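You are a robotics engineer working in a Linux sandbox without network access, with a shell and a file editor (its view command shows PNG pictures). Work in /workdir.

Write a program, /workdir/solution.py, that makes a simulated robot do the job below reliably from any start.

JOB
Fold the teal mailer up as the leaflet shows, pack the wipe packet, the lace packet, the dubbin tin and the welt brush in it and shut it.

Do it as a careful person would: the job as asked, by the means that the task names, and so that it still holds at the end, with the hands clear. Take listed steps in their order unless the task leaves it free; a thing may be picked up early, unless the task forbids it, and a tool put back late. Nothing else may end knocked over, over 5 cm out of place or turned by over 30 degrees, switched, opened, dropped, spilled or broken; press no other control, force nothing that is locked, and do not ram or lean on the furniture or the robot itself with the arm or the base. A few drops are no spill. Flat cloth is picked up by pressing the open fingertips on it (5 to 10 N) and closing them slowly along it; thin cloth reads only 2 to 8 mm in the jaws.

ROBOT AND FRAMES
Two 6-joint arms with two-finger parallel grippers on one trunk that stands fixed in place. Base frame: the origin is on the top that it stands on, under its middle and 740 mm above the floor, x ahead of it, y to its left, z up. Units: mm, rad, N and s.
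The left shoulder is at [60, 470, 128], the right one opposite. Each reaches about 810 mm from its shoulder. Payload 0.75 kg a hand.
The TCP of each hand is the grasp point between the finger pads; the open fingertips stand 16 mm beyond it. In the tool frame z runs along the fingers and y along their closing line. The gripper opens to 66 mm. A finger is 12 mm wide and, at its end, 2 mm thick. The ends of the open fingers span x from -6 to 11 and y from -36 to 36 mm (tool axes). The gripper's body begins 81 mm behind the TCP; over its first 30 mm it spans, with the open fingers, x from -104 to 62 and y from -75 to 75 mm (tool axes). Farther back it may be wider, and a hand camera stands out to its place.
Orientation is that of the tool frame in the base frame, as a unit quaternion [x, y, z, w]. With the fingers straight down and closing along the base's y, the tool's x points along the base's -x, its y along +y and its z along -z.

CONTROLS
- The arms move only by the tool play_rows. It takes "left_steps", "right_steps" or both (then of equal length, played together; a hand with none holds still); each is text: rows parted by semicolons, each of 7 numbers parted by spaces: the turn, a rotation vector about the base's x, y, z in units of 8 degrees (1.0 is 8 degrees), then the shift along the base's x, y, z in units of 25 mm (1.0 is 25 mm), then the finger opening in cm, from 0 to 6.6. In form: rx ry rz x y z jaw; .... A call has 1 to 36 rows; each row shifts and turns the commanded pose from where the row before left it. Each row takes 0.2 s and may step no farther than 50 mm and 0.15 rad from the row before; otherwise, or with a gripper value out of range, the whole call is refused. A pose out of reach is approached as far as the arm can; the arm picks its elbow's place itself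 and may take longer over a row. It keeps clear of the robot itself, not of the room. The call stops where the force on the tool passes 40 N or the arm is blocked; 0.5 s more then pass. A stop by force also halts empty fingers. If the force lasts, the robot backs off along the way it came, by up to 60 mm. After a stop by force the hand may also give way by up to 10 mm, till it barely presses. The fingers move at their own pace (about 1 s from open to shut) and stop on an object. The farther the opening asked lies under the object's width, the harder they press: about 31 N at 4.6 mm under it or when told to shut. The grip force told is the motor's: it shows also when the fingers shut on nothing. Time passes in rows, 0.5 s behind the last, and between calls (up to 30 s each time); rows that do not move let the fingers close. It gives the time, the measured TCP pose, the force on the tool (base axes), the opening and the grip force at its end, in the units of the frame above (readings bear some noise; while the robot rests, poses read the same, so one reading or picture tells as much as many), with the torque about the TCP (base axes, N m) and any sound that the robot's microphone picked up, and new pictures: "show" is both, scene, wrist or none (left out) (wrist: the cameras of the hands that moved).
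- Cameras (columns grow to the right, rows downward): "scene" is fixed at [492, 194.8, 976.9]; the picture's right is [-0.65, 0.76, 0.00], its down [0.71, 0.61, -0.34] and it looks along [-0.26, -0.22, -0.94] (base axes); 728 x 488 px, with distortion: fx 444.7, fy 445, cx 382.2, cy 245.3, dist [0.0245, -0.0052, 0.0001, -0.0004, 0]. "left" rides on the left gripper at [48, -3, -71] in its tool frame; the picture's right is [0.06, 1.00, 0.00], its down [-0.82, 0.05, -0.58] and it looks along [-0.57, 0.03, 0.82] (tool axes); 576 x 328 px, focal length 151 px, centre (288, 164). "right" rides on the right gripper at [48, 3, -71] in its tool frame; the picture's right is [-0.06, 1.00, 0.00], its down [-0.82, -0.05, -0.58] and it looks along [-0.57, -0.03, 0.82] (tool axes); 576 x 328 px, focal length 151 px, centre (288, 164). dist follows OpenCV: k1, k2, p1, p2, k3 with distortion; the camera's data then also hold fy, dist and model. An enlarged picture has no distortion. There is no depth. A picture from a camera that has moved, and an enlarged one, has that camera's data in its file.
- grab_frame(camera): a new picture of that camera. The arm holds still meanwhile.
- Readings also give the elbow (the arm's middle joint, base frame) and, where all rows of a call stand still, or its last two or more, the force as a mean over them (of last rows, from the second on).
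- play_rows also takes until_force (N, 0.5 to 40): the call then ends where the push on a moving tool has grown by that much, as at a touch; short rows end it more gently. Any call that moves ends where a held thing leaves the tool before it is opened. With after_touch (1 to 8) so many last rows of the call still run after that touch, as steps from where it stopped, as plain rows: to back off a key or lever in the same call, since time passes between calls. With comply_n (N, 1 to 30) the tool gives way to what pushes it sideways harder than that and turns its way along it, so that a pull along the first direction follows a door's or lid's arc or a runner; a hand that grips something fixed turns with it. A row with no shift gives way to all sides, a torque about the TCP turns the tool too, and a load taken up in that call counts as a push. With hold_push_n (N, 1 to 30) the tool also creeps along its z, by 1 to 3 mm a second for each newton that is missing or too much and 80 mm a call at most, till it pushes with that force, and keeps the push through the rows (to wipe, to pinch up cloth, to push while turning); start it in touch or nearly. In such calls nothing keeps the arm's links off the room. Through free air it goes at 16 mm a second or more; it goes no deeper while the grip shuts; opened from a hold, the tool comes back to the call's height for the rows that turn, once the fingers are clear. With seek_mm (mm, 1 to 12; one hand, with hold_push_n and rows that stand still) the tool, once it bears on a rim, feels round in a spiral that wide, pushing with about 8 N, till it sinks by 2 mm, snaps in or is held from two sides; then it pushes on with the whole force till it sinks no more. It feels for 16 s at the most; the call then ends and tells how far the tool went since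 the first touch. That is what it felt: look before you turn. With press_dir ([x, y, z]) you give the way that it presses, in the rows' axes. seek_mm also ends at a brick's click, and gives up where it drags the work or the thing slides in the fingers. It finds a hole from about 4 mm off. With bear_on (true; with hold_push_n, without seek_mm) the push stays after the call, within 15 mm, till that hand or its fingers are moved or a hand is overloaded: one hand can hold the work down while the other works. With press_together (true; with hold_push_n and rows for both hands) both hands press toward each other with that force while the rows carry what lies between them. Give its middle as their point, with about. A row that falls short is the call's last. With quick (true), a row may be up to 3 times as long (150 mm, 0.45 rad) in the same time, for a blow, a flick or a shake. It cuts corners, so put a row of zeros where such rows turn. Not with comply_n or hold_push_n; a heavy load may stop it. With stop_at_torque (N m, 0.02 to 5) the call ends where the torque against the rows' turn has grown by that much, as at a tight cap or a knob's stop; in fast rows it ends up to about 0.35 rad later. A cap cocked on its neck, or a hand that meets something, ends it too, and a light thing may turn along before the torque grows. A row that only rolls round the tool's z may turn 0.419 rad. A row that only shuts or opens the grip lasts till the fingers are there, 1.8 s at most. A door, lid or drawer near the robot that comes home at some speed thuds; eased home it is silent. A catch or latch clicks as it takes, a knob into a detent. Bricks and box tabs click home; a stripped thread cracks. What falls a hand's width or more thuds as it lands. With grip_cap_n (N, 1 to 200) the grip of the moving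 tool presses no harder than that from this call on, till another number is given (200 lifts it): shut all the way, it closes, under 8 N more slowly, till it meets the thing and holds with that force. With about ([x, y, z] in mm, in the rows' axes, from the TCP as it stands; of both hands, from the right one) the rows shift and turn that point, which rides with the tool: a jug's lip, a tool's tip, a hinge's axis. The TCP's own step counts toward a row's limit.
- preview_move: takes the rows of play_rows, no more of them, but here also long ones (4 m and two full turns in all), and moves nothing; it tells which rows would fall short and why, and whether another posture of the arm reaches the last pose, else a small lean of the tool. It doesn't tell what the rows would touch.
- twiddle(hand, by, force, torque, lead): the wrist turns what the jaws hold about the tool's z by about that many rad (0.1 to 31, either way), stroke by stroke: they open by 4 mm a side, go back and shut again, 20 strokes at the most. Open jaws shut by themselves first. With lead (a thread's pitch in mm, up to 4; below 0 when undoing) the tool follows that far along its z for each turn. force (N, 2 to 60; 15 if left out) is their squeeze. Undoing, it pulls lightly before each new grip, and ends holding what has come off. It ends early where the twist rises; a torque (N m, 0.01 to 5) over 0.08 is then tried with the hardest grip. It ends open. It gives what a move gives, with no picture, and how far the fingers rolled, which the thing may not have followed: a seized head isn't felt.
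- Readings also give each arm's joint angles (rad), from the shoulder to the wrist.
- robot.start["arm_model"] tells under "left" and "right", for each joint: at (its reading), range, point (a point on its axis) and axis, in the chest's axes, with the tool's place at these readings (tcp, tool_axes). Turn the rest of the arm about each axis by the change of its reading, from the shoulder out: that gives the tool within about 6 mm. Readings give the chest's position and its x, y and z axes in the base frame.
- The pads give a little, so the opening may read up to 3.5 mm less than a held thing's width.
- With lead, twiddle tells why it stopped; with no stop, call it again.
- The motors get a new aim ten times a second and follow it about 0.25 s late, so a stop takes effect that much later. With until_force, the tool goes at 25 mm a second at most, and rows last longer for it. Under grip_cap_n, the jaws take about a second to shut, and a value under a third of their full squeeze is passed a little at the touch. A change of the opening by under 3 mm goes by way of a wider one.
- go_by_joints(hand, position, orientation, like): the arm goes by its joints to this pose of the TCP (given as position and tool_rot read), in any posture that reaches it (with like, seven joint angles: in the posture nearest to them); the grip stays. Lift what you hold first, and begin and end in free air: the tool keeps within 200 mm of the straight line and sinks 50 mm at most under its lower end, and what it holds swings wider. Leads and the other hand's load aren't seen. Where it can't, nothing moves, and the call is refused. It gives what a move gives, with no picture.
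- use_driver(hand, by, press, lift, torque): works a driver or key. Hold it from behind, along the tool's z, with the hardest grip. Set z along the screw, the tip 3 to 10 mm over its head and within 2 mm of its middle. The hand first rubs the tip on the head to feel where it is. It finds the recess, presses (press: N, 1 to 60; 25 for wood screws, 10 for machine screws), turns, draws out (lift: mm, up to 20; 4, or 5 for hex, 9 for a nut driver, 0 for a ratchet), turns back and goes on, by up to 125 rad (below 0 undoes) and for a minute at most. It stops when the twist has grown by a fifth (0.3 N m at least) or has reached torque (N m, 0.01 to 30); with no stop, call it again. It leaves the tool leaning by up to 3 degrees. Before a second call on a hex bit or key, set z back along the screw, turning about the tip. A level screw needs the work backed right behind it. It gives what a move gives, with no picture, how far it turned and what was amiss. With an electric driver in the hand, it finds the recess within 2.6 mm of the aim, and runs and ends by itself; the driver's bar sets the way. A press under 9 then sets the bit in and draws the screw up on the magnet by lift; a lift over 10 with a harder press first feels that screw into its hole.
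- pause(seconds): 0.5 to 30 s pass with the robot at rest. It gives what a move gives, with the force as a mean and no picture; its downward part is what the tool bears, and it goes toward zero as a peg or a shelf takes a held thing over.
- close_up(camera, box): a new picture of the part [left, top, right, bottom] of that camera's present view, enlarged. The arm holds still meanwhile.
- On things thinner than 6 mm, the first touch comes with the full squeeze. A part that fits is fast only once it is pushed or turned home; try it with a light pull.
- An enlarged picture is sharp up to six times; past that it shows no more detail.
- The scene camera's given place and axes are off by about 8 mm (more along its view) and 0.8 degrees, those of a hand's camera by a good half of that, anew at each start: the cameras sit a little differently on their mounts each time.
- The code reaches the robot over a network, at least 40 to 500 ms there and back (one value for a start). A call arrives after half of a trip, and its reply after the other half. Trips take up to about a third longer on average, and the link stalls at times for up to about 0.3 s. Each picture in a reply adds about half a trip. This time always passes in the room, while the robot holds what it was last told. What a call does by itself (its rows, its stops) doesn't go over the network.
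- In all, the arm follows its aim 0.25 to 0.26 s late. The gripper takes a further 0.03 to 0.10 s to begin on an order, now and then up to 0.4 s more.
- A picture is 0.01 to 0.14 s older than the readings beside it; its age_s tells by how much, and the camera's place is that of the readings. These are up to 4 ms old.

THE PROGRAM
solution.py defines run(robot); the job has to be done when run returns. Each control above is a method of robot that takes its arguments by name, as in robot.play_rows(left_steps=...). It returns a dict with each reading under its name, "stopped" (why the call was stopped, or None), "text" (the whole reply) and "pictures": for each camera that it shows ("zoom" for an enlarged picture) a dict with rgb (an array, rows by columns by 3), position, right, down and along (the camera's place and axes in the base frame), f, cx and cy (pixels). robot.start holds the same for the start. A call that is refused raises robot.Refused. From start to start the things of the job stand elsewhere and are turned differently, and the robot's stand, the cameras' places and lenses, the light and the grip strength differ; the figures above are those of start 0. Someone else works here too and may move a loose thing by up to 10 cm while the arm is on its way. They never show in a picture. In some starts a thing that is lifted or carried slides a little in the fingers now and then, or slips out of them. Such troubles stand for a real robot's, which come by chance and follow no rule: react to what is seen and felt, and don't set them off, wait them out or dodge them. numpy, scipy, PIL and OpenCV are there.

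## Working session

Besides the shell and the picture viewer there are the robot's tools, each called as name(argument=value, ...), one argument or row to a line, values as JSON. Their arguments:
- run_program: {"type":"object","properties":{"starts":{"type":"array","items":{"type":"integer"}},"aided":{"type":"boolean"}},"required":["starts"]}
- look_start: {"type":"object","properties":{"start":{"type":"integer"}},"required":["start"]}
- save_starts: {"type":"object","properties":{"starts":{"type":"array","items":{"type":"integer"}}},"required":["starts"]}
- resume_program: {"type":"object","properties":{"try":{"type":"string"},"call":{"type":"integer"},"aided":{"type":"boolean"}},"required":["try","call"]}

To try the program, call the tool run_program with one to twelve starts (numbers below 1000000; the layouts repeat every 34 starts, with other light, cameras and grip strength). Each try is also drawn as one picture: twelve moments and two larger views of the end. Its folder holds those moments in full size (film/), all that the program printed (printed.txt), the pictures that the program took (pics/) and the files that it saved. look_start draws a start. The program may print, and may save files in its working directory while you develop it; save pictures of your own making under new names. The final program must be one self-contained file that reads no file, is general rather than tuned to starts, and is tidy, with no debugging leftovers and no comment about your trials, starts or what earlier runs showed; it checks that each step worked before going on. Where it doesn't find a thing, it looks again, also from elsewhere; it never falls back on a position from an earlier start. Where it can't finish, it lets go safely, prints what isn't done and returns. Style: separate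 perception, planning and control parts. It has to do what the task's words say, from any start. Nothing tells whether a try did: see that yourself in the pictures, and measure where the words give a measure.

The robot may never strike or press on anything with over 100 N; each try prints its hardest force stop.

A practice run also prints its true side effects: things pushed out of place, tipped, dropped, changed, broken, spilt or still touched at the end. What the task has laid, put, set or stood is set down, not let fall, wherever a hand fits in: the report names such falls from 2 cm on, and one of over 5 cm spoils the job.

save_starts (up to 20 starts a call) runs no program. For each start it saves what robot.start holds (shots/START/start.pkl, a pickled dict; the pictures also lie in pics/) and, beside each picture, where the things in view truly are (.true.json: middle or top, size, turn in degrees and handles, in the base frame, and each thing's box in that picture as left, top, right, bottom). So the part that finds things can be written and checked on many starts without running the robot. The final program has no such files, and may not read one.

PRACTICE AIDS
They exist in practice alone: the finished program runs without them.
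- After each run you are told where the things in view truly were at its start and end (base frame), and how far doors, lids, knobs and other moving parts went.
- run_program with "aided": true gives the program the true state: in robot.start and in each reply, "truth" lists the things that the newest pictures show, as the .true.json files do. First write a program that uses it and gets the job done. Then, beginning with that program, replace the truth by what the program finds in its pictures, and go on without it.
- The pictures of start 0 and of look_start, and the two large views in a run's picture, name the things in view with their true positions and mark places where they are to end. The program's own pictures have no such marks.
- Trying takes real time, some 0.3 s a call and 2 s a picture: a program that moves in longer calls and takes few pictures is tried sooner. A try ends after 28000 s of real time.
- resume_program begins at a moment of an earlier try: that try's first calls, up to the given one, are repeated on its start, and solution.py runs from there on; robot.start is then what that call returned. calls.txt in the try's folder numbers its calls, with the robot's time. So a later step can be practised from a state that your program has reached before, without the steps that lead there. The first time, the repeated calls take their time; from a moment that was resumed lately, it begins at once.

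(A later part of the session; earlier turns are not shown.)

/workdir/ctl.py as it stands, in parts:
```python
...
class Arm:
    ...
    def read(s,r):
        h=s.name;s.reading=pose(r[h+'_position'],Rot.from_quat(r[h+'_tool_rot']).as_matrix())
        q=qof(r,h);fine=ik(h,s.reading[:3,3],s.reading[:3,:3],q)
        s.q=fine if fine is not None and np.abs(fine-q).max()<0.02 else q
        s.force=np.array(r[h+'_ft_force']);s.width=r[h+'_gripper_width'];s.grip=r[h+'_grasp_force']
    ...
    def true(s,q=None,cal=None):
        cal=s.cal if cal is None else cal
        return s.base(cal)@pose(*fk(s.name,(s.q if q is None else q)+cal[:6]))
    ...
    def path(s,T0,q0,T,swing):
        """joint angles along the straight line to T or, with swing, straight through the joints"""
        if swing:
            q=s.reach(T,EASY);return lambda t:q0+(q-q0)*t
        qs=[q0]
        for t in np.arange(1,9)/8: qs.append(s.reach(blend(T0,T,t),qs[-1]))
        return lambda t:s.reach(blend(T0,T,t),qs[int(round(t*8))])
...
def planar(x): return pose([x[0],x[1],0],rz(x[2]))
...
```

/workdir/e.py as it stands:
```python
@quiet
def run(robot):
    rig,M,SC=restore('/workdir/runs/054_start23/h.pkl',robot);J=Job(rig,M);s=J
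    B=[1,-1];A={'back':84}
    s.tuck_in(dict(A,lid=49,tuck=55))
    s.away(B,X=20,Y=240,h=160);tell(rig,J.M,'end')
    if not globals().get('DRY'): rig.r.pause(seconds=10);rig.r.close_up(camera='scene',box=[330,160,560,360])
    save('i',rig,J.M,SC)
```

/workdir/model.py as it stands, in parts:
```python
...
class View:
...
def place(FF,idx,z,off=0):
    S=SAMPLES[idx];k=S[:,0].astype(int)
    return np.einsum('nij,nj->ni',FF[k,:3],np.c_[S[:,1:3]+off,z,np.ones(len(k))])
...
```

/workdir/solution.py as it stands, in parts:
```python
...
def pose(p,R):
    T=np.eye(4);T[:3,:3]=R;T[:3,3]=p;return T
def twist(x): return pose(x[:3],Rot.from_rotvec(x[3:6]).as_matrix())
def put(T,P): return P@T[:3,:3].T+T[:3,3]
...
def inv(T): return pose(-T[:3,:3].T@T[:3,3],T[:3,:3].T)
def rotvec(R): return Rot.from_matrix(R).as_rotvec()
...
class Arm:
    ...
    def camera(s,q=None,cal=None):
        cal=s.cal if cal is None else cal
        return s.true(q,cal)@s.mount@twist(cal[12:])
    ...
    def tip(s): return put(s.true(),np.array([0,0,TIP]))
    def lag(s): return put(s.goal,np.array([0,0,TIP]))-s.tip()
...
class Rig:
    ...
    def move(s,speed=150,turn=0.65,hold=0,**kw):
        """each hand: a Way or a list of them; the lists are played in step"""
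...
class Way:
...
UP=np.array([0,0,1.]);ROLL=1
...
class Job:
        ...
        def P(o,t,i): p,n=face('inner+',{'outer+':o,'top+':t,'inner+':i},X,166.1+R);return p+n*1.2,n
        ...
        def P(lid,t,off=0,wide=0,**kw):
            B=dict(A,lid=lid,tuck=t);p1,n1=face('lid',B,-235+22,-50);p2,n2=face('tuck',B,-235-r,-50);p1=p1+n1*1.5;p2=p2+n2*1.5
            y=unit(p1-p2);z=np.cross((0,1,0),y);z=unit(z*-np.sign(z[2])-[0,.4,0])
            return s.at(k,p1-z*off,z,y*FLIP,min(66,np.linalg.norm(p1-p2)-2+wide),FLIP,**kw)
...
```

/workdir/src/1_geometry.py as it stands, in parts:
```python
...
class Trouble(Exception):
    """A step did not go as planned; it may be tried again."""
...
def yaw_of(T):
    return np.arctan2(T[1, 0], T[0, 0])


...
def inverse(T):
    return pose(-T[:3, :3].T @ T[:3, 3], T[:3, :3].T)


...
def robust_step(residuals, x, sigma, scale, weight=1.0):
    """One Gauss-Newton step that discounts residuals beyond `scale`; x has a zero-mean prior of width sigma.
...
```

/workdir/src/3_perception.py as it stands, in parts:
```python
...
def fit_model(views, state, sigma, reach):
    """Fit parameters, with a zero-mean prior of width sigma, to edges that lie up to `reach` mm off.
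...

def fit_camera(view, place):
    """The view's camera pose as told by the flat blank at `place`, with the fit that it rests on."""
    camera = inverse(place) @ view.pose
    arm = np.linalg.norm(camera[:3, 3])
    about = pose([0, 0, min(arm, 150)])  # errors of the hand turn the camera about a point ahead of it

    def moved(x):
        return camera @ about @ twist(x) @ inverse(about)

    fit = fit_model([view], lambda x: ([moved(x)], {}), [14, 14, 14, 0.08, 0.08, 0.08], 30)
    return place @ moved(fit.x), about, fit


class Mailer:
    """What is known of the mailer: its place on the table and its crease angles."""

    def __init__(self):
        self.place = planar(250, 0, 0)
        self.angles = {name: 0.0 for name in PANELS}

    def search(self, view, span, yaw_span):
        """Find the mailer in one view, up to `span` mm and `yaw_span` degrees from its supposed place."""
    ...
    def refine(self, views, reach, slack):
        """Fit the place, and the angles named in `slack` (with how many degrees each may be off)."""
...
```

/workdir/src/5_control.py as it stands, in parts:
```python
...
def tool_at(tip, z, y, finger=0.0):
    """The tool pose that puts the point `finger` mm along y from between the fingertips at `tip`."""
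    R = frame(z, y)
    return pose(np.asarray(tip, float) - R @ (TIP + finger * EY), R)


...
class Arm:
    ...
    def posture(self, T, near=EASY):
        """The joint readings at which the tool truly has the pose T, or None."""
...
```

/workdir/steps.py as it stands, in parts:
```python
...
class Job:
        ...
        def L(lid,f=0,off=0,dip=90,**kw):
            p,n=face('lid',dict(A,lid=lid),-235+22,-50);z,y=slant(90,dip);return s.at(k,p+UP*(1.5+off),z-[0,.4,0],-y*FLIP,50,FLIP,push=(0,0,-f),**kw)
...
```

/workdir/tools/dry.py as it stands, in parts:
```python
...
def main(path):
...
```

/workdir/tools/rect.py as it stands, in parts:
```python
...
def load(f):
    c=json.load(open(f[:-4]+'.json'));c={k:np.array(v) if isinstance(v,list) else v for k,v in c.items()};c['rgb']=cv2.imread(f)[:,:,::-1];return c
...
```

```bash
cd /workdir; cat tools/dry.py; ls runs; ls runs/057* | head -30; ls shots/0 shots/0/pics; cat shots/0/pics/*scene*.true.json | head -80
```

```text
"""dry run: a kinematic stand-in for the robot, reports reach and clearances"""
import sys,pickle; sys.path.insert(0,'/workdir')
import numpy as np
from scipy.spatial import cKDTree
def box(x,y,z,st=6):
    g=np.stack(np.meshgrid(*[np.linspace(a,b,max(2,int((b-a)/st)+1)) for a,b in (x,y,z)],indexing='ij'),-1)
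    m=np.ones(g.shape[:3],bool);m[1:-1,1:-1,1:-1]=False;return g[m]
BODY=np.r_[box((-22,22),(-76,76),(-103,-73)),box((40,60),(-9,9),(-95,-75)),box((-110,-60),(-24,24),(-140,-95)),box((-60,50),(-20,20),(-130,-90)),box((-25,25),(-32,32),(-200,-103))]
def fingers(j):
    P=[]
    for z in np.arange(16,-74,-4.):
        f=min(1,(16-z)/71);o=min(26,1.5+(16-z)*24/61);i=max(0,-z*7/60)
        for s in (1,-1):
            P+=[(x,s*(j/2+y),z) for x in np.linspace(-4-23*f,7+23*f,5) for y in (i,o)]+[(x,s*(j/2+(i+o)/2),z) for x in (-4-23*f,7+23*f)]
    return np.array(P)
def seg_dist(poly,xy):
    a,b=poly[:,None],np.roll(poly,-1,0)[:,None];d=b-a;t=np.clip(((xy-a)*d).sum(-1)/(d*d).sum(-1),0,1)
    return np.linalg.norm(xy-a-t[...,None]*d,axis=-1).min(0)
def clear(g,P,ang,names):
    F=g['fold'](ang);out={}
    for n in names:
        L=g['put'](g['inv'](F[n]),P);o=g['PANELS'][n]['outline'];d=np.where(g['inside'](o,L[:,:2]),0,seg_dist(o,L[:,:2]))
        out[n]=np.hypot(d,np.maximum(0,np.abs(L[:,2]-1.5)-1.5)).min()
    return out
class Fake:
    def __init__(s,g,arms):
        s.g=g;s._n=1;s.t=0;s.T={h:d['cmd'].copy() for h,d in arms.items()};s.q={h:d['q'] for h,d in arms.items()};s.j={h:d['jaw'] for h,d in arms.items()};s.rig=None;s.start=s.reply();s.trace=[]
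    def reply(s):
        from scipy.spatial.transform import Rotation as Rot
        r=dict(time_s=s.t,stopped=None,text='',pictures={})
        for h,T in s.T.items():
            q=s.q[h] if s.rig is None else s.rig.arm[h].aim;p,R=s.g['fk'](h,q)
            r.update({h+'_position':p,h+'_tool_rot':Rot.from_matrix(R).as_quat(),h+'_joint angles':np.insert(q,2,0),h+'_ft_force':[0,0,0],h+'_torque':[0,0,0],h+'_gripper_width':round(s.j[h],1),h+'_grasp_force':0})
        return r
    def close_up(s,**k): s._n+=1
    def grab_frame(s,**k): s._n+=1
    def pause(s,seconds): s._n+=1;s.t+=seconds;return s.reply()
    def play_rows(s,show=None,**kw):
        from scipy.spatial.transform import Rotation as Rot
        s._n+=1;rows={h:np.array([r.split() for r in kw[h+'_steps'].split(';')],float) for h in s.T if h+'_steps' in kw}
        for k in range(len(next(iter(rows.values())))):
            for h,R in rows.items():
                r=R[k];assert np.linalg.norm(r[:3])*8<8.59 and np.linalg.norm(r[3:6])<=2,('row too long',r)
                s.T[h][:3,:3]=Rot.from_rotvec(np.radians(r[:3]*8)).as_matrix()@s.T[h][:3,:3];s.T[h][:3,3]+=r[3:6]*25;s.j[h]=r[6]*10
                s.q[h]=s.g['ik'](h,s.T[h][:3,3],s.T[h][:3,:3],s.q[h])
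            s.t+=.2
        while any(s.aims.values()): s.trace.append(tuple({h:v[i] for h,v in d.items()} for d in [{h:s.aims[h].pop(0) if s.aims[h] else (s.rig.arm[h].aim,s.rig.arm[h].jaw) for h in s.T}] for i in (0,1)))
        s.t+=.8;return s.reply()
def main(path):
    g={};exec(open('/workdir/solution.py').read(),g)
    fake=Fake(g,pickle.load(open(path,'rb'))[0]);last=[None]
    def tell(rig,M=None,msg='',hands=None,watch=None):
        if not fake.trace: return
        gap=1e3;low={h:1e3 for h in fake.T};mast=1e3;w={};Q={h:[] for h in fake.T}
        for q,j in fake.trace:
            P={};B={}
            for h in q:
                T=rig.arm[h].true(q[h]);B[h]=g['put'](T,BODY);Fi=fingers(j[h]);P[h]=np.r_[B[h],g['put'](T,Fi)];Q[h].append(q[h])
                low[h]=min(low[h],B[h][:,2].min(),g['put'](T,Fi[Fi[:,2]<-30])[:,2].min());mast=min(mast,np.hypot(*P[h][:,:2].T).min())
                if watch:
                    for n,d in clear(g,g['put'](g['inv'](M),P[h]),*watch).items(): w[h[0]+':'+n]=min(w.get(h[0]+':'+n,1e3),d)
            gap=min(gap,cKDTree(P['left']).query(P['right'][::2])[0].min())
        print(f"{msg} t={fake.t:.0f} gap {gap:.0f} low {low['left']:.0f} {low['right']:.0f} mast {mast:.0f}",*[f"{h[0]} q4 {np.min(Q[h],0)[4]:.1f}..{np.max(Q[h],0)[4]:.1f} q3,5={Q[h][-1][3]:.1f},{Q[h][-1][5]:.1f}" for h in Q],{k:round(v) for k,v in w.items() if v<15} or '')
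        fake.trace=[]
    fake.aims={h:[] for h in fake.T};row=g['Arm'].row;rest=g['restore']
    def row2(a,q,*r): fake.aims[a.name].append((q,r[1]));return row(a,q,*r)
    def rest2(*a): out=rest(*a);fake.rig=out[0];return out
    g['Arm'].row=row2;g['restore']=rest2
    g['tell']=tell;g['locate']=lambda rig,M,*a,**k:M;g['save']=lambda *a:None;g['DRY']=True
    g['run'].inner(fake)
if __name__=='__main__': main(sys.argv[1])
003_start1
004_start30
005_start23
006_start4
007_start4
008_start23
009_start23
010_start23
011_start23
012_start23
013_start23
014_start23
015_start23
016_start2
016_start5
017_start23
018_start23
019_start23
020_start23
021_start23
022_start23
023_start23
024_start23
025_start23
026_start23
027_start23
028_start23
029_start23
030_start23
031_start23
032_start23
033_start23
034_start23
035_start23
036_start23
037_start23
038_start23
039_start23
040_start23
041_start23
042_start23
043_start23
044_start23
045_start23
046_start23
047_start23
048_start23
049_start23
050_start23
051_start23
052_start23
053_start23
054_start23
055_start23
056_start23
057_start23
calls.txt
film
film.png
i.pkl
log.txt
pics
printed.txt
solution.py
shots/0:
pics
start.pkl

shots/0/pics:
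000_left.json
000_left.png
000_left.true.json
000_right.json
000_right.png
000_right.true.json
000_scene.json
000_scene.png
000_scene.true.json
{"time_s": 0.0, "things": [{"name": "teal mailer", "centre": [184.0, -3.0, 2.0], "size": [196.0, 118.0, 3.0], "yaw": 117.0, "tilt": 0, "foot_top_z": [0.0, 3.0], "box": [356, 213, 450, 262]}, {"name": "wipe packet", "centre": [172.0, 371.0, 9.0], "size": [70.0, 48.0, 17.0], "yaw": -140.0, "tilt": 0, "foot_top_z": [0.0, 17.0], "box": [529, 330, 559, 365]}, {"name": "teal mailer inside", "top": [180.0, -5.0, 3.0], "size": [152.0, 91.0], "yaw": 117.0}, {"name": "lace packet", "centre": [269.0, 247.0, 9.0], "size": [75.0, 40.0, 17.0], "yaw": -138.0, "tilt": 0, "foot_top_z": [0.0, 17.0], "box": [457, 325, 481, 362]}, {"name": "dubbin tin", "centre": [244.0, -330.0, 9.0], "size": [55.0, 55.0, 18.0], "yaw": -134.0, "tilt": 0, "foot_top_z": [0.0, 18.0]}, {"name": "welt brush", "centre": [137.0, -298.0, 10.0], "size": [80.0, 26.0, 20.0], "yaw": -66.0, "tilt": 0, "foot_top_z": [0.0, 20.0], "box": [308, 147, 341, 164]}, {"name": "teal mailer front wall", "centre": [263.0, 38.0, 2.0], "moves": "turns", "axis": [0.46, -0.89, 0.0], "pivot": [236.0, 24.0, 2.0], "now": 0.0, "shut_open": [90.0, 0.0], "box": [351, 259, 435, 302]}, {"name": "teal mailer right front ear", "centre": [207.0, 145.0, 2.0], "handles": [[194.0, 162.0, 2.0]], "moves": "turns", "axis": [0.89, 0.46, 0.0], "pivot": [221.0, 122.0, 2.0], "now": -0.0, "shut_open": [90.0, 0.0], "box": [435, 293, 461, 304]}, {"name": "teal mailer left front ear", "centre": [318.0, -71.0, 2.0], "handles": [[324.0, -91.0, 2.0]], "moves": "turns", "axis": [-0.89, -0.46, 0.0], "pivot": [307.0, -46.0, 2.0], "now": -0.0, "shut_open": [90.0, 0.0], "box": [329, 255, 357, 283]}, {"name": "teal mailer left wall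 top", "centre": [258.0, -148.0, 2.0], "moves": "turns", "axis": [-0.89, -0.46, 0.0], "pivot": [256.0, -145.0, 2.0], "now": 0.0, "shut_open": [90.0, 0.0], "box": [328, 208, 343, 251]}, {"name": "teal mailer left inner wall", "centre": [273.0, -178.0, 2.0], "handles": [[283.0, -198.0, 2.0]], "moves": "turns", "axis": [-0.89, -0.46, 0.0], "pivot": [260.0, -151.0, 2.0], "now": 0.0, "shut_open": [90.0, 0.0], "box": [304, 204, 341, 251]}, {"name": "teal mailer left outer wall", "centre": [243.0, -118.0, 2.0], "moves": "turns", "axis": [-0.89, -0.46, 0.0], "pivot": [229.0, -91.0, 2.0], "now": -0.0, "shut_open": [90.0, 0.0], "box": [330, 206, 368, 259]}, {"name": "teal mailer right outer wall", "centre": [125.0, 112.0, 2.0], "moves": "turns", "axis": [0.89, 0.46, 0.0], "pivot": [139.0, 84.0, 2.0], "now": -0.0, "shut_open": [90.0, 0.0], "box": [445, 230, 476, 254]}, {"name": "teal mailer left back ear", "centre": [161.0, -151.0, 2.0], "handles": [[174.0, -168.0, 2.0]], "moves": "turns", "axis": [-0.89, -0.46, 0.0], "pivot": [147.0, -129.0, 2.0], "now": 0.0, "shut_open": [90.0, 0.0], "box": [348, 189, 376, 212]}, {"name": "teal mailer right inner wall", "centre": [94.0, 171.0, 2.0], "handles": [[84.0, 191.0, 2.0]], "moves": "turns", "axis": [0.89, 0.46, 0.0], "pivot": [108.0, 145.0, 2.0], "now": 0.0, "shut_open": [90.0, 0.0], "box": [478, 238, 504, 260]}, {"name": "teal mailer back wall", "centre": [104.0, -44.0, 2.0], "moves": "turns", "axis": [-0.46, 0.89, 0.0], "pivot": [131.0, -30.0, 2.0], "now": -0.0, "shut_open": [90.0, 0.0], "box": [370, 190, 453, 230]}]}
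```

```bash
cd /workdir; cat tools/mont.py; python3 tools/mont.py view/m.png 3 0.8 shots/0/pics/000_scene.png shots/7/pics/000_scene.png shots/12/pics/000_scene.png shots/19/pics/000_scene.png shots/23/pics/000_scene.png shots/30/pics/000_scene.png; cat runs/057_start23/calls.txt | tail -5
```

```text
import sys,cv2,numpy as np
def mont(files,out,cols,scale=1.0,labels=None):
    ims=[cv2.imread(f) if isinstance(f,str) else f for f in files]
    ims=[cv2.resize(i,None,fx=scale,fy=scale,interpolation=cv2.INTER_AREA if scale<1 else cv2.INTER_CUBIC) for i in ims]
    h=max(i.shape[0] for i in ims);w=max(i.shape[1] for i in ims)
    rows=(len(ims)+cols-1)//cols
    M=np.zeros((rows*h,cols*w,3),np.uint8)
    for k,i in enumerate(ims):
        r,c=divmod(k,cols);M[r*h:r*h+i.shape[0],c*w:c*w+i.shape[1]]=i
        l=labels[k] if labels else (files[k][-28:] if isinstance(files[k],str) else str(k))
        cv2.putText(M,l,(c*w+4,r*h+14),0,0.45,(0,0,0),3);cv2.putText(M,l,(c*w+4,r*h+14),0,0.45,(0,255,255),1)
    cv2.imwrite(out,M)
if __name__=='__main__':
    mont(sys.argv[4:],sys.argv[1],int(sys.argv[2]),float(sys.argv[3]))
341 750.6 s play_rows
342 752.8 s play_rows
343 757.3 s play_rows
344 768.3 s pause
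345 769.0 s close_up
```

View /workdir/view/m.png

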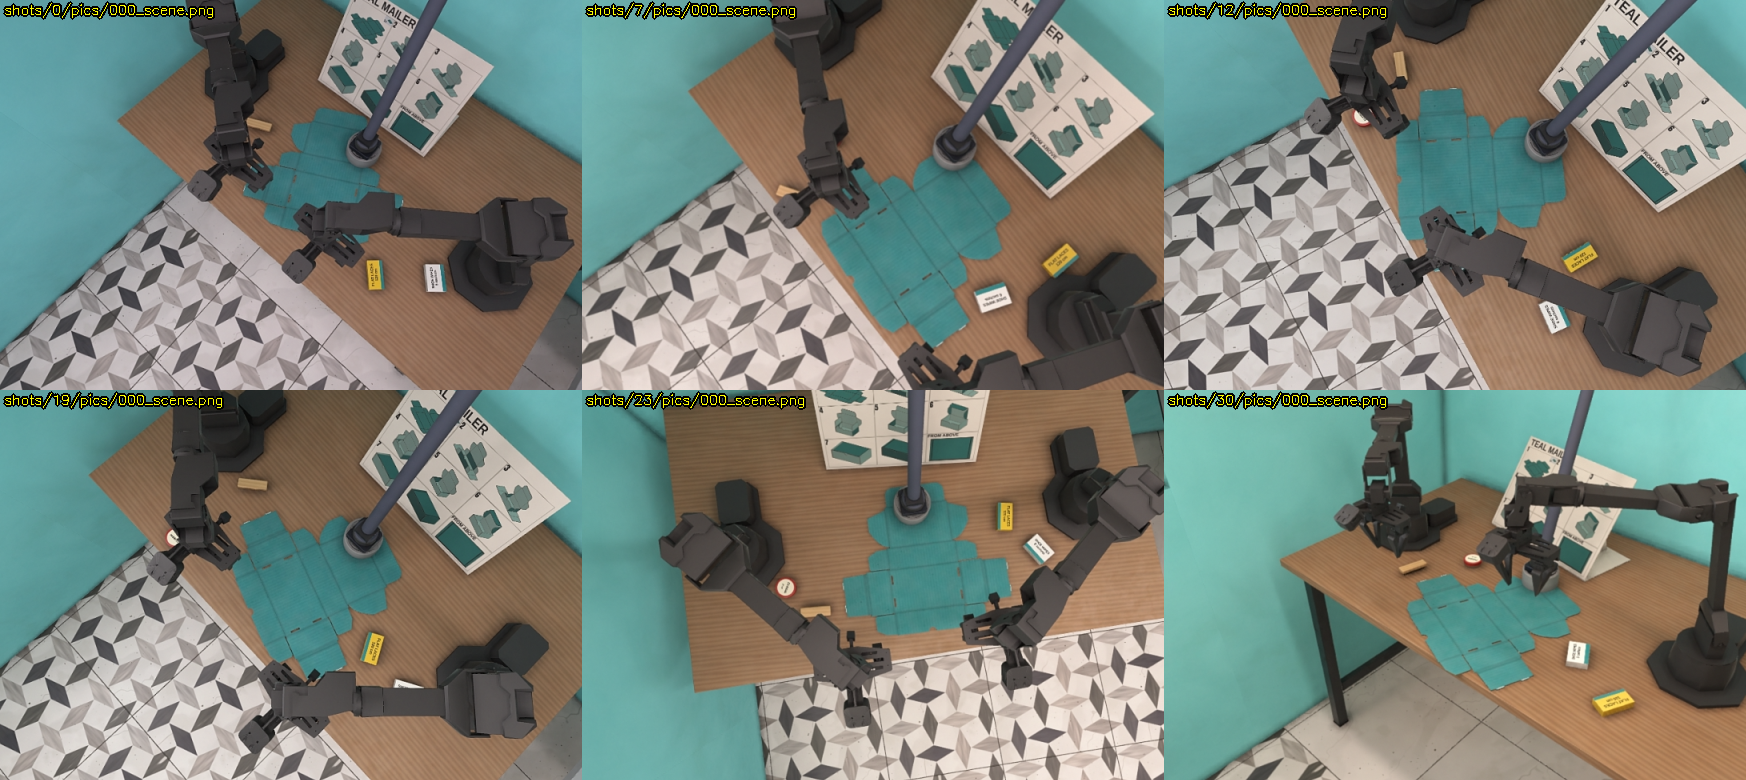

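```bash
cd /workdir; mkdir -p dev; rm -f ctl.py dev.py e.py kin.py model.py steps.py lib0.py; mv tools/dry.py old/; cat > build.py <<'E'
"""build.py [extra files]: src/*.py (+ extra dev files) -> solution.py"""
import sys,glob
def source(extra=()): return '\n\n'.join(open(f).read().strip('\n')+'\n' for f in sorted(glob.glob('/workdir/src/*.py'))+list(extra))
if __name__=='__main__': open('/workdir/solution.py','w').write(source(sys.argv[1:]))
E
cat > tools/L.py <<'E'
"""from L import * : the program's parts + helpers for offline tests"""
import sys,json,pickle,glob,time,os
sys.path[:0]=['/workdir','/workdir/tools']
for _f in sorted(glob.glob('/workdir/src/*.py')): exec(compile(open(_f).read(),_f,'exec'))
from mont import mont
np.set_printoptions(precision=1,suppress=True,linewidth=200)
def shot(n): return pickle.load(open(f'/workdir/shots/{n}/start.pkl','rb'))
def shot_truth(n):
    T={}
    for f in glob.glob(f'/workdir/shots/{n}/pics/*.true.json'): T.update({t['name']:t for t in json.load(open(f))['things']})
    return T
def load_pic(png):
    d=json.load(open(png[:-4]+'.json'));d['rgb']=cv2.imread(png)[...,::-1].copy();return d
E
cat > tools/t5.py <<'E'
from L import *
for n in range(34):
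    s=shot(n);t=shot_truth(n)['teal mailer'];v=View(s['pictures']['scene']);m=Mailer();m.place=planar(260,25,0)
    t0=time.time();sc=m.search(v,132,40);t1=time.time();p0=m.place
    f=m.refine([v],8,{})
    print(n,'%.2f'%sc,p0[:2,3]-t['centre'][:2],'%.1f'%(np.degrees(yaw_of(p0))-t['yaw']+90),m.place[:2,3]-t['centre'][:2],'%.1f'%(np.degrees(yaw_of(m.place))-t['yaw']+90),f.inliers,'%.1fs %.1fs'%(t1-t0,time.time()-t1))
E
cd tools; python3 t5.py
```

```text
0 0.65 [8. 4.] 1.0 [7.  3.2] 0.1 143 4.4s 0.1s
1 0.64 [ -3. -10.] 1.5 [ -6.2 -14.6] 0.9 103 4.4s 0.1s
2 0.89 [-1. -4.] -1.0 [-0.8 -2.2] -0.4 260 4.9s 0.1s
3 0.87 [ 10. -17.] 0.0 [  6.1 -17.8] 0.0 100 4.0s 0.1s
4 0.69 [-8.  7.] 0.5 [-9.4  6.5] 0.5 249 4.1s 0.1s
5 0.69 [11. -4.] 1.0 [ 9.9 -5.2] 0.3 204 4.6s 0.1s
6 0.67 [ 4. -2.] 0.0 [ 4.3 -4.9] -0.5 95 4.2s 0.1s
7 0.85 [0. 3.] -0.5 [-3.4 -1.4] -0.4 249 5.0s 0.1s
8 0.83 [2. 2.] -0.5 [3.  4.6] -0.4 87 4.5s 0.1s
9 0.75 [ -9. -23.] -0.5 [-11.8 -20.4] 0.7 131 4.5s 0.1s
10 0.70 [ 4. -5.] 0.0 [ 3.  -7.4] -0.2 133 4.0s 0.1s
11 0.71 [ 6. -5.] -0.5 [ 2.8 -4.2] -0.7 222 3.8s 0.1s
12 0.75 [ 7. -5.] 0.5 [ 5.2 -6.9] 0.1 224 4.6s 0.1s
13 0.72 [-6. -7.] 0.5 [-7.3 -5.6] -0.4 159 4.7s 0.1s
14 0.87 [-7.  2.] -0.5 [-7.6  2.2] -0.3 137 4.3s 0.1s
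15 0.85 [ 26. -19.] 0.0 [ 24.7 -16.7] -0.0 239 4.5s 0.1s
16 0.90 [-19.   2.] 0.0 [-20.4   1.6] -0.2 281 4.0s 0.1s
17 0.72 [ 4. -6.] 1.0 [ 2.9 -9.5] 0.7 151 4.0s 0.1s
18 0.75 [ 11. -11.] 0.5 [  9.7 -12.9] 0.1 98 4.4s 0.1s
19 0.83 [ -2. -17.] 0.0 [ -2.2 -15. ] 0.6 92 4.5s 0.1s
20 0.77 [-17.   2.] 1.5 [-12.9  -3.2] 0.4 63 3.5s 0.1s
21 0.90 [ 18. -17.] -1.0 [ 16.5 -15.7] -0.6 244 3.8s 0.1s
22 0.80 [-3. 25.] -1.0 [-2.9 25.2] -0.5 115 3.9s 0.1s
23 0.87 [ -8. -10.] 1.5 [-10.7  -8. ] 1.0 327 3.8s 0.1s
24 0.74 [16. -3.] 0.0 [17.2 -3.7] -0.4 158 3.8s 0.1s
25 0.76 [-3.  9.] -0.5 [-5.2  7.4] -0.1 174 3.6s 0.1s
26 0.78 [  8. -11.] 0.0 [  6.8 -10. ] -0.6 193 3.9s 0.1s
27 0.81 [ -7. -19.] -1.0 [ -6.7 -15.4] -0.3 125 3.9s 0.1s
28 0.73 [20. -1.] 0.0 [18.3 -3.1] -0.7 209 3.9s 0.1s
29 0.86 [4. 2.] 0.0 [4.3 7.3] 0.5 69 4.7s 0.1s
30 0.87 [-3. 18.] -1.0 [-4. 18.] -0.6 151 4.1s 0.1s
31 0.79 [-16. -11.] 0.5 [-16.7 -11.2] 0.6 186 3.7s 0.1s
32 0.68 [-20.   7.] -0.5 [-16.7   5. ] -0.2 65 4.2s 0.1s
33 0.86 [-13.  -2.] 0.5 [-13.9  -4. ] -0.2 95 4.0s 0.1s
```

```bash
cd /workdir
ls runs/057_start23/pics; cat runs/057_start23/pics/*zoom*.json | head -c 900; df -h /workdir | tail -1
python3 - <<'E'
import sys; sys.path.insert(0,'tools')
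from L import *
import re
for n in range(34):
    T=shot_truth(n); s=shot(n)
    print(n,T['teal mailer']['centre'][:2],T['teal mailer']['yaw']-90,*[f"{k[:4]}({T[k]['centre'][0]:.0f},{T[k]['centre'][1]:.0f})" if k in T else k[:4]+'?' for k in ('wipe packet','lace packet','dubbin tin','welt brush')],'cam',np.round(s['pictures']['scene']['position']),[k for k in T if 'mailer' not in k and k not in ('wipe packet','lace packet','dubbin tin','welt brush')])
E
```

```text
358_zoom.json
358_zoom.png
395_zoom.json
395_zoom.png
404_zoom.json
404_zoom.png
{"position": [304.1, -121.9, 1047.6], "right": [0.1437, 0.9896, 0.0], "down": [0.9846, -0.143, -0.101], "along": [-0.0999, 0.0145, -0.9949], "f": 1166.9, "cx": 211.8, "cy": 207.0, "age_s": 0.056}{"position": [304.1, -121.9, 1047.6], "right": [0.1437, 0.9896, 0.0], "down": [0.9846, -0.143, -0.101], "along": [-0.0999, 0.0145, -0.9949], "f": 1166.9, "cx": 211.8, "cy": 207.0, "age_s": 0.05}{"position": [304.1, -121.9, 1047.6], "right": [0.1437, 0.9896, 0.0], "down": [0.9846, -0.143, -0.101], "along": [-0.0999, 0.0145, -0.9949], "f": 1166.9, "cx": 211.8, "cy": 207.0, "age_s": 0.073}/dev/vda        252G  1.9G   80G   3% /
0 [184.0, -3.0] 27.0 wipe(172,371) lace(269,247) dubb(244,-330) welt(137,-298) cam [492. 195. 977.] []
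1 [239.0, -37.0] -9.0 wipe(6,264) lace(312,249) dubb(249,-357) welt(26,-283) cam [ 563.  -43. 1391.] []
2 [213.0, 105.0] -1.0 wipe(5,303) lace(230,488) dubb(295,-185) welt(23,-152) cam [ 324. -295. 1095.] []
3 [362.0, 10.0] 16.0 wipe(382,429) lace(366,320) dubb(418,-331) welt(201,-234) cam [ 619.   98. 1033.] []
4 [276.0, -26.0] -11.0 wipe(125,261) lace(288,295) dubb(311,-313) welt(91,-290) cam [558. 122. 984.] []
5 [345.0, 65.0] 10.0 wipe(84,317) lace(383,352) dubb(230,-284) welt(54,-146) cam [ 348.  372. 1044.] []
6 [288.0, -25.0] -27.0 wipe(99,292) lace(228,354) dubb(73,-241) welt(225,-353) cam [ 306.  286. 1036.] []
7 [268.0, 94.0] -5.0 wipe(164,317) lace(-9,354) dubb(207,-215) welt(366,-156) cam [ 366.  195. 1069.] []
8 [214.0, -49.0] -22.0 wipe(59,326) lace(202,250) dubb(236,-498) welt(239,-285) cam [ 291.  -53. 1100.] []
9 [285.0, 4.0] 25.0 wipe(121,281) lace(339,236) dubb(327,-329) welt(144,-274) cam [582.  32. 987.] []
10 [252.0, 74.0] 28.0 wipe(199,359) lace(312,311) dubb(325,-313) welt(164,-341) cam [ 480.  311. 1372.] []
11 [226.0, -10.0] 8.0 wipe(164,296) lace(350,288) dubb(258,-305) welt(63,-318) cam [ 464.  231. 1006.] []
12 [253.0, -50.0] -26.0 wipe(199,360) lace(78,279) dubb(356,-284) welt(214,-352) cam [ 322.  171. 1018.] []
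13 [198.0, -24.0] 9.0 wipe(105,270) lace(298,244) dubb(300,-336) welt(132,-252) cam [ 322.   -9. 1027.] []
14 [167.0, -25.0] 10.0 wipe(68,279) lace(161,282) dubb(303,-335) welt(51,-294) cam [ 326.   22. 1026.] []
15 [186.0, 12.0] -4.0 wipe(232,324) lace(113,310) dubb(231,-420) welt(21,-265) cam [ 342. -175. 1043.] []
16 [207.0, 59.0] 28.0 wipe(160,342) lace(214,489) dubb(289,-224) welt(97,-250) cam [ 511. -104. 1103.] []
17 [236.0, 59.0] 12.0 wipe(43,274) lace(353,397) dubb(162,-173) welt(122,-273) cam [ 325.  146. 1104.] []
18 [289.0, 8.0] 9.0 wipe(277,293) lace(131,318) dubb(6,-180) welt(228,-330) cam [ 348.    4. 1037.] []
19 [234.0, -26.0] -19.0 wipe(199,356) lace(184,219) dubb(353,-344) welt(105,-315) cam [ 330.  118. 1063.] []
20 [189.0, -17.0] 6.0 wipe(223,309) lace(367,195) dubb(107,-268) welt(321,-311) cam [344. 332. 991.] []
21 [286.0, -2.0] -6.0 wipe(301,316) lace(108,263) dubb(262,-320) welt(163,-262) cam [357. -83. 987.] []
22 [227.0, 24.0] -1.0 wipe(171,365) lace(76,231) dubb(207,-303) welt(114,-223) cam [ 281.   28. 1020.] []
23 [228.0, 7.0] -2.0 wipe(173,325) lace(69,249) dubb(171,-372) welt(247,-301) cam [ 304. -122. 1048.] []
24 [212.0, -32.0] -2.0 wipe(305,320) lace(97,212) dubb(69,-231) welt(211,-414) cam [ 346.   -6. 1109.] []
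25 [159.0, 8.0] -5.0 wipe(18,321) lace(296,229) dubb(111,-315) welt(277,-338) cam [ 412.  137. 1059.] []
26 [244.0, -28.0] -2.0 wipe(195,263) lace(53,199) dubb(236,-406) welt(-9,-321) cam [ 416. -199.  987.] []
27 [235.0, -16.0] 2.0 wipe(16,195) lace(303,377) dubb(138,-261) welt(332,-253) cam [ 231.  442. 1044.] []
28 [308.0, 58.0] -14.0 wipe(78,319) lace(198,358) dubb(146,-250) welt(398,-198) cam [ 447.   57. 1051.] []
29 [244.0, -17.0] 8.0 wipe(169,271) lace(348,339) dubb(361,-384) welt(239,-318) cam [ 560.  -57. 1062.] []
30 [271.0, -25.0] -23.0 wipe(193,244) lace(270,376) dubb(50,-204) welt(192,-307) cam [1041.  668.  835.] []
31 [232.0, 52.0] -13.0 wipe(196,391) lace(307,376) dubb(240,-291) welt(123,-341) cam [ 441.  341. 1431.] []
32 [200.0, -22.0] 12.0 wipe(29,184) lace(256,279) dubb(274,-329) welt(85,-275) cam [381. 192. 986.] []
33 [197.0, 7.0] -13.0 wipe(261,357) lace(115,284) dubb(240,-284) welt(0,-309) cam [420.  59. 988.] []
```

```bash
cd /workdir; python3 - <<'E'
import re
p='src/3_perception.py';s=open(p).read()
a=s.index('def fit_camera');b=s.index('class Mailer')
s=s[:a]+'''def fit_camera(view, place, ahead, sigma, reach):
    """Fit a view's camera pose to the flat blank at `place`, turning it about a point `ahead` mm before it.

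    Returns the pose of that point's frame as fitted, and the fit.
    """
    about = pose([0, 0, ahead])
    start = inverse(place) @ view.pose @ about
    fit = fit_model([view], lambda x: ([start @ twist(x) @ inverse(about)], {}), sigma, reach)
    return place @ start @ twist(fit.x), fit


'''+s[b:]
open(p,'w').write(s)
E
cat > src/6_planning.py <<'E'
# ======================================================================================
# Planning: where the hands go
#
# Ways are written in the mailer's frame for the left hand; placed() mirrors them for the right.
# ======================================================================================


def at(tip, z, y, jaw=0.0, finger=0, close=None, **more):
    """The way that puts the fingertips at `tip`, or with finger = +-1 one of them; the jaws may be told to `close` further."""
    offset = finger * (jaw / 2 + 1)
    return Way(tool_at(tip, z, np.asarray(y, float), offset), jaw if close is None else close, finger=offset, **more)


def placed(way, side, place):
    mirror = np.diag([1.0, side, 1, 1])
    T = None if way.pose is None else place @ mirror @ way.pose @ mirror
    return replace(way, pose=T, push=(place @ mirror)[:3, :3] @ way.push, finger=way.finger * side)


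def calibration_ways(place):
    """Varied poses from which each hand's camera sees the flat blank."""
    middle = np.array([np.clip(place[0, 3], 200, 300), place[1, 3] / 2, 110])
    for x, y, forward, inward, roll in (
        (0, 150, 0, 0.3, -40), (60, 170, 0.3, 0.9, 20), (-60, 130, -0.2, 0.7, -110), (-40, 170, 0, 1.2, -160),
        (40, 130, 0.1, 0.2, 60), (0, 170, 0, 1.1, 130), (-90, 140, 0, 0.4, -10), (70, 140, 0.5, 0.4, -80),
    ):
        T = tool_at([x, y, 0], [forward, -inward, -1], EY) @ planar(0, 0, np.radians(roll))
        yield {side: placed(Way(T, 66, swing=True), side, pose(middle)) for side in SIDES}
E
cat > src/7_lookout.py <<'E'
# ======================================================================================
# Looking: the cameras at work
# ======================================================================================

BLANK_BOUNDS = np.array([[x, y, 0] for x in (-290, 130) for y in (-230, 230)])


class Lookout:
    """Keeps track of the mailer and the things."""

    def __init__(self, rig):
        self.rig = rig
        self.mailer = Mailer()

    def find_blank(self):
        self.mailer.place = planar(260, 25, 0)
        view = self.rig.view()
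        if self.mailer.search(view, 156, 45) < 0.4:
            raise Trouble("the blank is not in sight")
        self.mailer.refine([view], 8, {})

    def calibrate(self):
        """Learn the errors of both arms and of all cameras, and the blank's true place, from views of the blank."""
        rig, place, ahead = self.rig, self.mailer.place, 90
        sightings = []
        for ways in calibration_ways(place):
            ways = {side: [way] for side, way in ways.items() if rig.arm[side].posture(way.pose) is not None}
            if ways:
                rig.move(ways, speed=200)
            for side in ways:
                seen, fit = fit_camera(rig.view(side), place, ahead, [14] * 3 + [0.08] * 3, 30)
                if fit.inliers > 60:
                    spread = fit.covariance + np.diag([0.3] * 3 + [0.002] * 3) ** 2
                    sightings.append((side, rig.arm[side].q, inverse(place) @ seen, np.linalg.inv(np.linalg.cholesky(spread))))

        def split(x):
            left, right, shift = np.split(x, [len(ERROR_SIGMA), 2 * len(ERROR_SIGMA)])
            return {LEFT: left, RIGHT: right}, place @ planar(*shift)

        def residuals(x):
            errors, blank = split(x)
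            gaps = [(weight, inverse(blank @ seen) @ rig.arm[side].camera(q, errors[side]) @ pose([0, 0, ahead]))
                    for side, q, seen, weight in sightings]
            return np.concatenate([weight @ np.r_[gap[:3, 3], rotvec(gap[:3, :3])] for weight, gap in gaps])

        if min(sum(sighting[0] == side for sighting in sightings) for side in SIDES) < 5:
            raise Trouble("the hands' cameras saw too little of the blank")
        sigma = np.r_[ERROR_SIGMA, ERROR_SIGMA, 15, 15, 0.02]
        x = np.zeros(len(sigma))
        for scale in (30, 5, 2.5):
            x, misfit, _ = robust_step(residuals, x, sigma, scale)
        if np.mean(np.abs(misfit) > 3) > 0.1:
            raise Trouble("the views of the blank disagree")
        errors, self.mailer.place = split(x)
        for side, arm in rig.arm.items():
            arm.errors = errors[side]
            arm.goal = arm.true(arm.aim)

    def calibrate_scene(self):
        rig, place = self.rig, self.mailer.place
        rig.scene_correction = np.eye(4)
        view = rig.view(points=put(place, BLANK_BOUNDS * 1.1))
        told, apparent = view.pose, Mailer(place)
        apparent.search(view, 36, 0)
        apparent.refine([view], 8, {})
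        view.pose = place @ inverse(apparent.place) @ told
        seen, fit = fit_camera(view, place, 0, [10, 10, 18] + [0.015] * 3, 8)
        if fit.inliers < 80:
            raise Trouble("the scene camera saw too little of the blank")
        rig.scene_correction = seen @ inverse(told)
E
python3 - <<'E'
p='/workdir/src/3_perception.py';s=open(p).read()
s=s.replace('''    def __init__(self):
        self.place = planar(250, 0, 0)
''','''    def __init__(self, place=np.eye(4)):
        self.place = place
''')
open(p,'w').write(s)
E
cat > dev/hooks.py <<'E'
# ---- dev hooks (never in the final file)
import pickle,os,time,sys,builtins,traceback,json
np.set_printoptions(precision=1,suppress=True,linewidth=200)
DEV=dict(views=[],told={},truth={},log=None,last={})
def note(*a): builtins.print(*a,file=DEV['log'],flush=True)
def vs(v,d=0): return '('+' '.join('%.*f'%(d,x) for x in v)+')'
def short(n): return n.replace('front ','f').replace('back ','b')
def true_angles(things):
    A={}
    for t in things:
        if 'now' in t and t['name'].startswith('teal mailer '):
            n=t['name'][12:];sd='+' if 'right' in n else '-' if 'left' in n else ''
            n=n.replace('right ','').replace('left ','').replace(' wall','').replace('wall ','').replace('lid w','w').replace(' flap','')
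            A[n+sd]=t['now']
    return A
def true_place():
    m=DEV['truth'].get('teal mailer')
    return None if m is None else planar(*m['centre'][:2],np.radians((m['yaw']-90+90)%180-90))
def place_error(P):
    T=true_place()
    return '' if T is None else 'err'+vs([*(P[:2,3]-T[:2,3]),np.degrees(yaw_of(P)-yaw_of(T))],1)
class Spy:
    def __init__(s,robot): s._r=robot;s.start=robot.start;s.Refused=robot.Refused;s._took(robot.start)
    def _took(s,r):
        if 'time_s' in r: DEV['last']=r
        for t in r.get('truth',[]): DEV['truth'][t['name']]=t
        DEV['fresh']=r.get('truth',[])
        if r.get('heard'): note('  HEARD',r['heard'])
        return r
    def __getattr__(s,n):
        f=getattr(s._r,n)
        return (lambda *a,**k:s._took(f(*a,**k))) if callable(f) else f
def calls(): return DEV['robot']._r._n-1+DEV.get('base',0)
def tell(rig,place,msg,sides=SIDES):
    r=DEV['last'];s=f"{msg} #{calls()} t{r['time_s']:.0f}";Mi=inverse(place)
    for k in sides:
        a=rig.arm[k];s+=f" {a.name[0]}{vs(put(Mi,a.tip()))} e{vs(Mi[:3,:3]@-a.lag())} F{vs(Mi[:3,:3]@r[a.name+'_ft_force'])} w{a.width:.0f}"
    m=DEV['truth'].get('teal mailer')
    if m:
        key=(*m['centre'],m['yaw'],m['tilt'])
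        if key!=DEV.get('mkey'): s+=f" | {vs(m['centre'])} {m['yaw']-90:.0f} {m['tilt'] or ''}"
        DEV['mkey']=key
    ch={n:v for n,v in true_angles(DEV['truth'].values()).items() if abs(v-DEV['told'].get(n,0))>1.5};DEV['told'].update(ch)
    note(s,*[f"{short(n)}={v:.0f}" for n,v in sorted(ch.items())])
_view=Rig.view
def _spied_view(self,side=None,points=None):
    v=_view(self,side,points);v.index=len(DEV['views'])
    DEV['views'].append(dict(side=side,pose=v.pose,call=calls(),by=sys._getframe(1).f_code.co_name,truth=dict(DEV['truth']),fresh=[t['name'] for t in DEV['fresh']],
        tool={k:(a.true(),a.width) for k,a in self.arm.items()}))
    return v
Rig.view=_spied_view
def dev(main):
    def run(robot):
        DEV['log']=open('log.txt','w');DEV['robot']=spy=Spy(robot);globals()['print']=note;t0=time.time()
        try: main(spy)
        except Exception: note("\n".join(l[:170] for l in traceback.format_exc().splitlines()[-9:] if "^^" not in l and "~~" not in l))
        note('END t=%.0f real=%.0f cpu=%.0f'%(DEV['last']['time_s'],time.time()-t0,time.process_time()))
        pickle.dump({k:DEV.get(k) for k in ('views','looks')},open('views.pkl','wb'));DEV['log'].close()
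    return run
def start_number(): return int(os.getcwd().split('start')[-1])
E
cat > dev/e.py <<'E'
@dev
def run(robot):
    rig=Rig(robot);eye=Lookout(rig)
    eye.find_blank();note('found',place_error(eye.mailer.place))
    rs=robust_step
    eye.calibrate();note('cal',place_error(eye.mailer.place),DEV['last']['time_s'])
    for a in rig.arm.values(): note(a.errors/ERROR_SIGMA)
    I=np.eye(4)
    def both(w,**k): rig.move({s:[placed(w,s,I)] for s in SIDES},**k)
    both(at((210,330,200),(0,0,-1),EY,66,swing=True),speed=200);rig.view();rig.view(1);rig.view(-1)
    eye.calibrate_scene();C=rig.scene_correction;note('scene',vs(put(C,rig.lens['scene'].pose[:3,3])-rig.lens['scene'].pose[:3,3]),np.degrees(rotvec(C[:3,:3])))
    both(at((280,130,200),(0,0.2,-1),EY,66,swing=True),speed=200);rig.view();rig.view(1);rig.view(-1)
    T=dict(DEV['truth'])
    for pair in (('wipe packet','dubbin tin'),('lace packet','welt brush')):
        for h in (90,45):
            ways={}
            for s,n in zip(SIDES,pair):
                if n not in T: note('no',n);continue
                t=T[n];opts=[]
                for f in (0,180):
                    a=np.radians(t['yaw']+f);u=np.array([np.cos(a),np.sin(a),0]);w=at((*t['centre'][:2],h),-UP-u*np.tan(np.radians(15)),np.cross(UP,u),66,swing=h>50)
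                    q=rig.arm[s].posture(w.pose)
                    if q is not None: opts.append((abs(q[5]-.3),w))
                if opts: ways[s]=[min(opts,key=lambda o:o[0])[1]]
                else: note('unreachable',n)
            if h>50: rig.move({s:[Way(pose([0,0,max(0,130-rig.arm[s].tip()[2])])@rig.arm[s].goal),replace(w[0],pose=pose([0,0,40])@w[0].pose),w[0]] for s,w in ways.items()})
            else: rig.move(ways)
            for s,n in zip(SIDES,pair):
                if s in ways: rig.view(s);rig.view(s,np.array(T[n]['centre'])+np.array([[x,y,0] for x in (-70,70) for y in (-70,70)]))
    tell(rig,I,'end')
E
cat > mk <<'E'
#!/bin/sh
cd /workdir && python3 build.py dev/hooks.py dev/e.py && python3 -m py_compile solution.py && rm -rf __pycache__
E
cat > lg <<'E'
#!/bin/sh
# lg [pattern]: logs of the last run
cd /workdir; n=$(ls runs | tail -1 | cut -c1-3); for d in runs/${n}_*; do echo "== $d"; grep -E "${1:-.}" $d/log.txt; done
E
./mk
```

```text
(no output)
```

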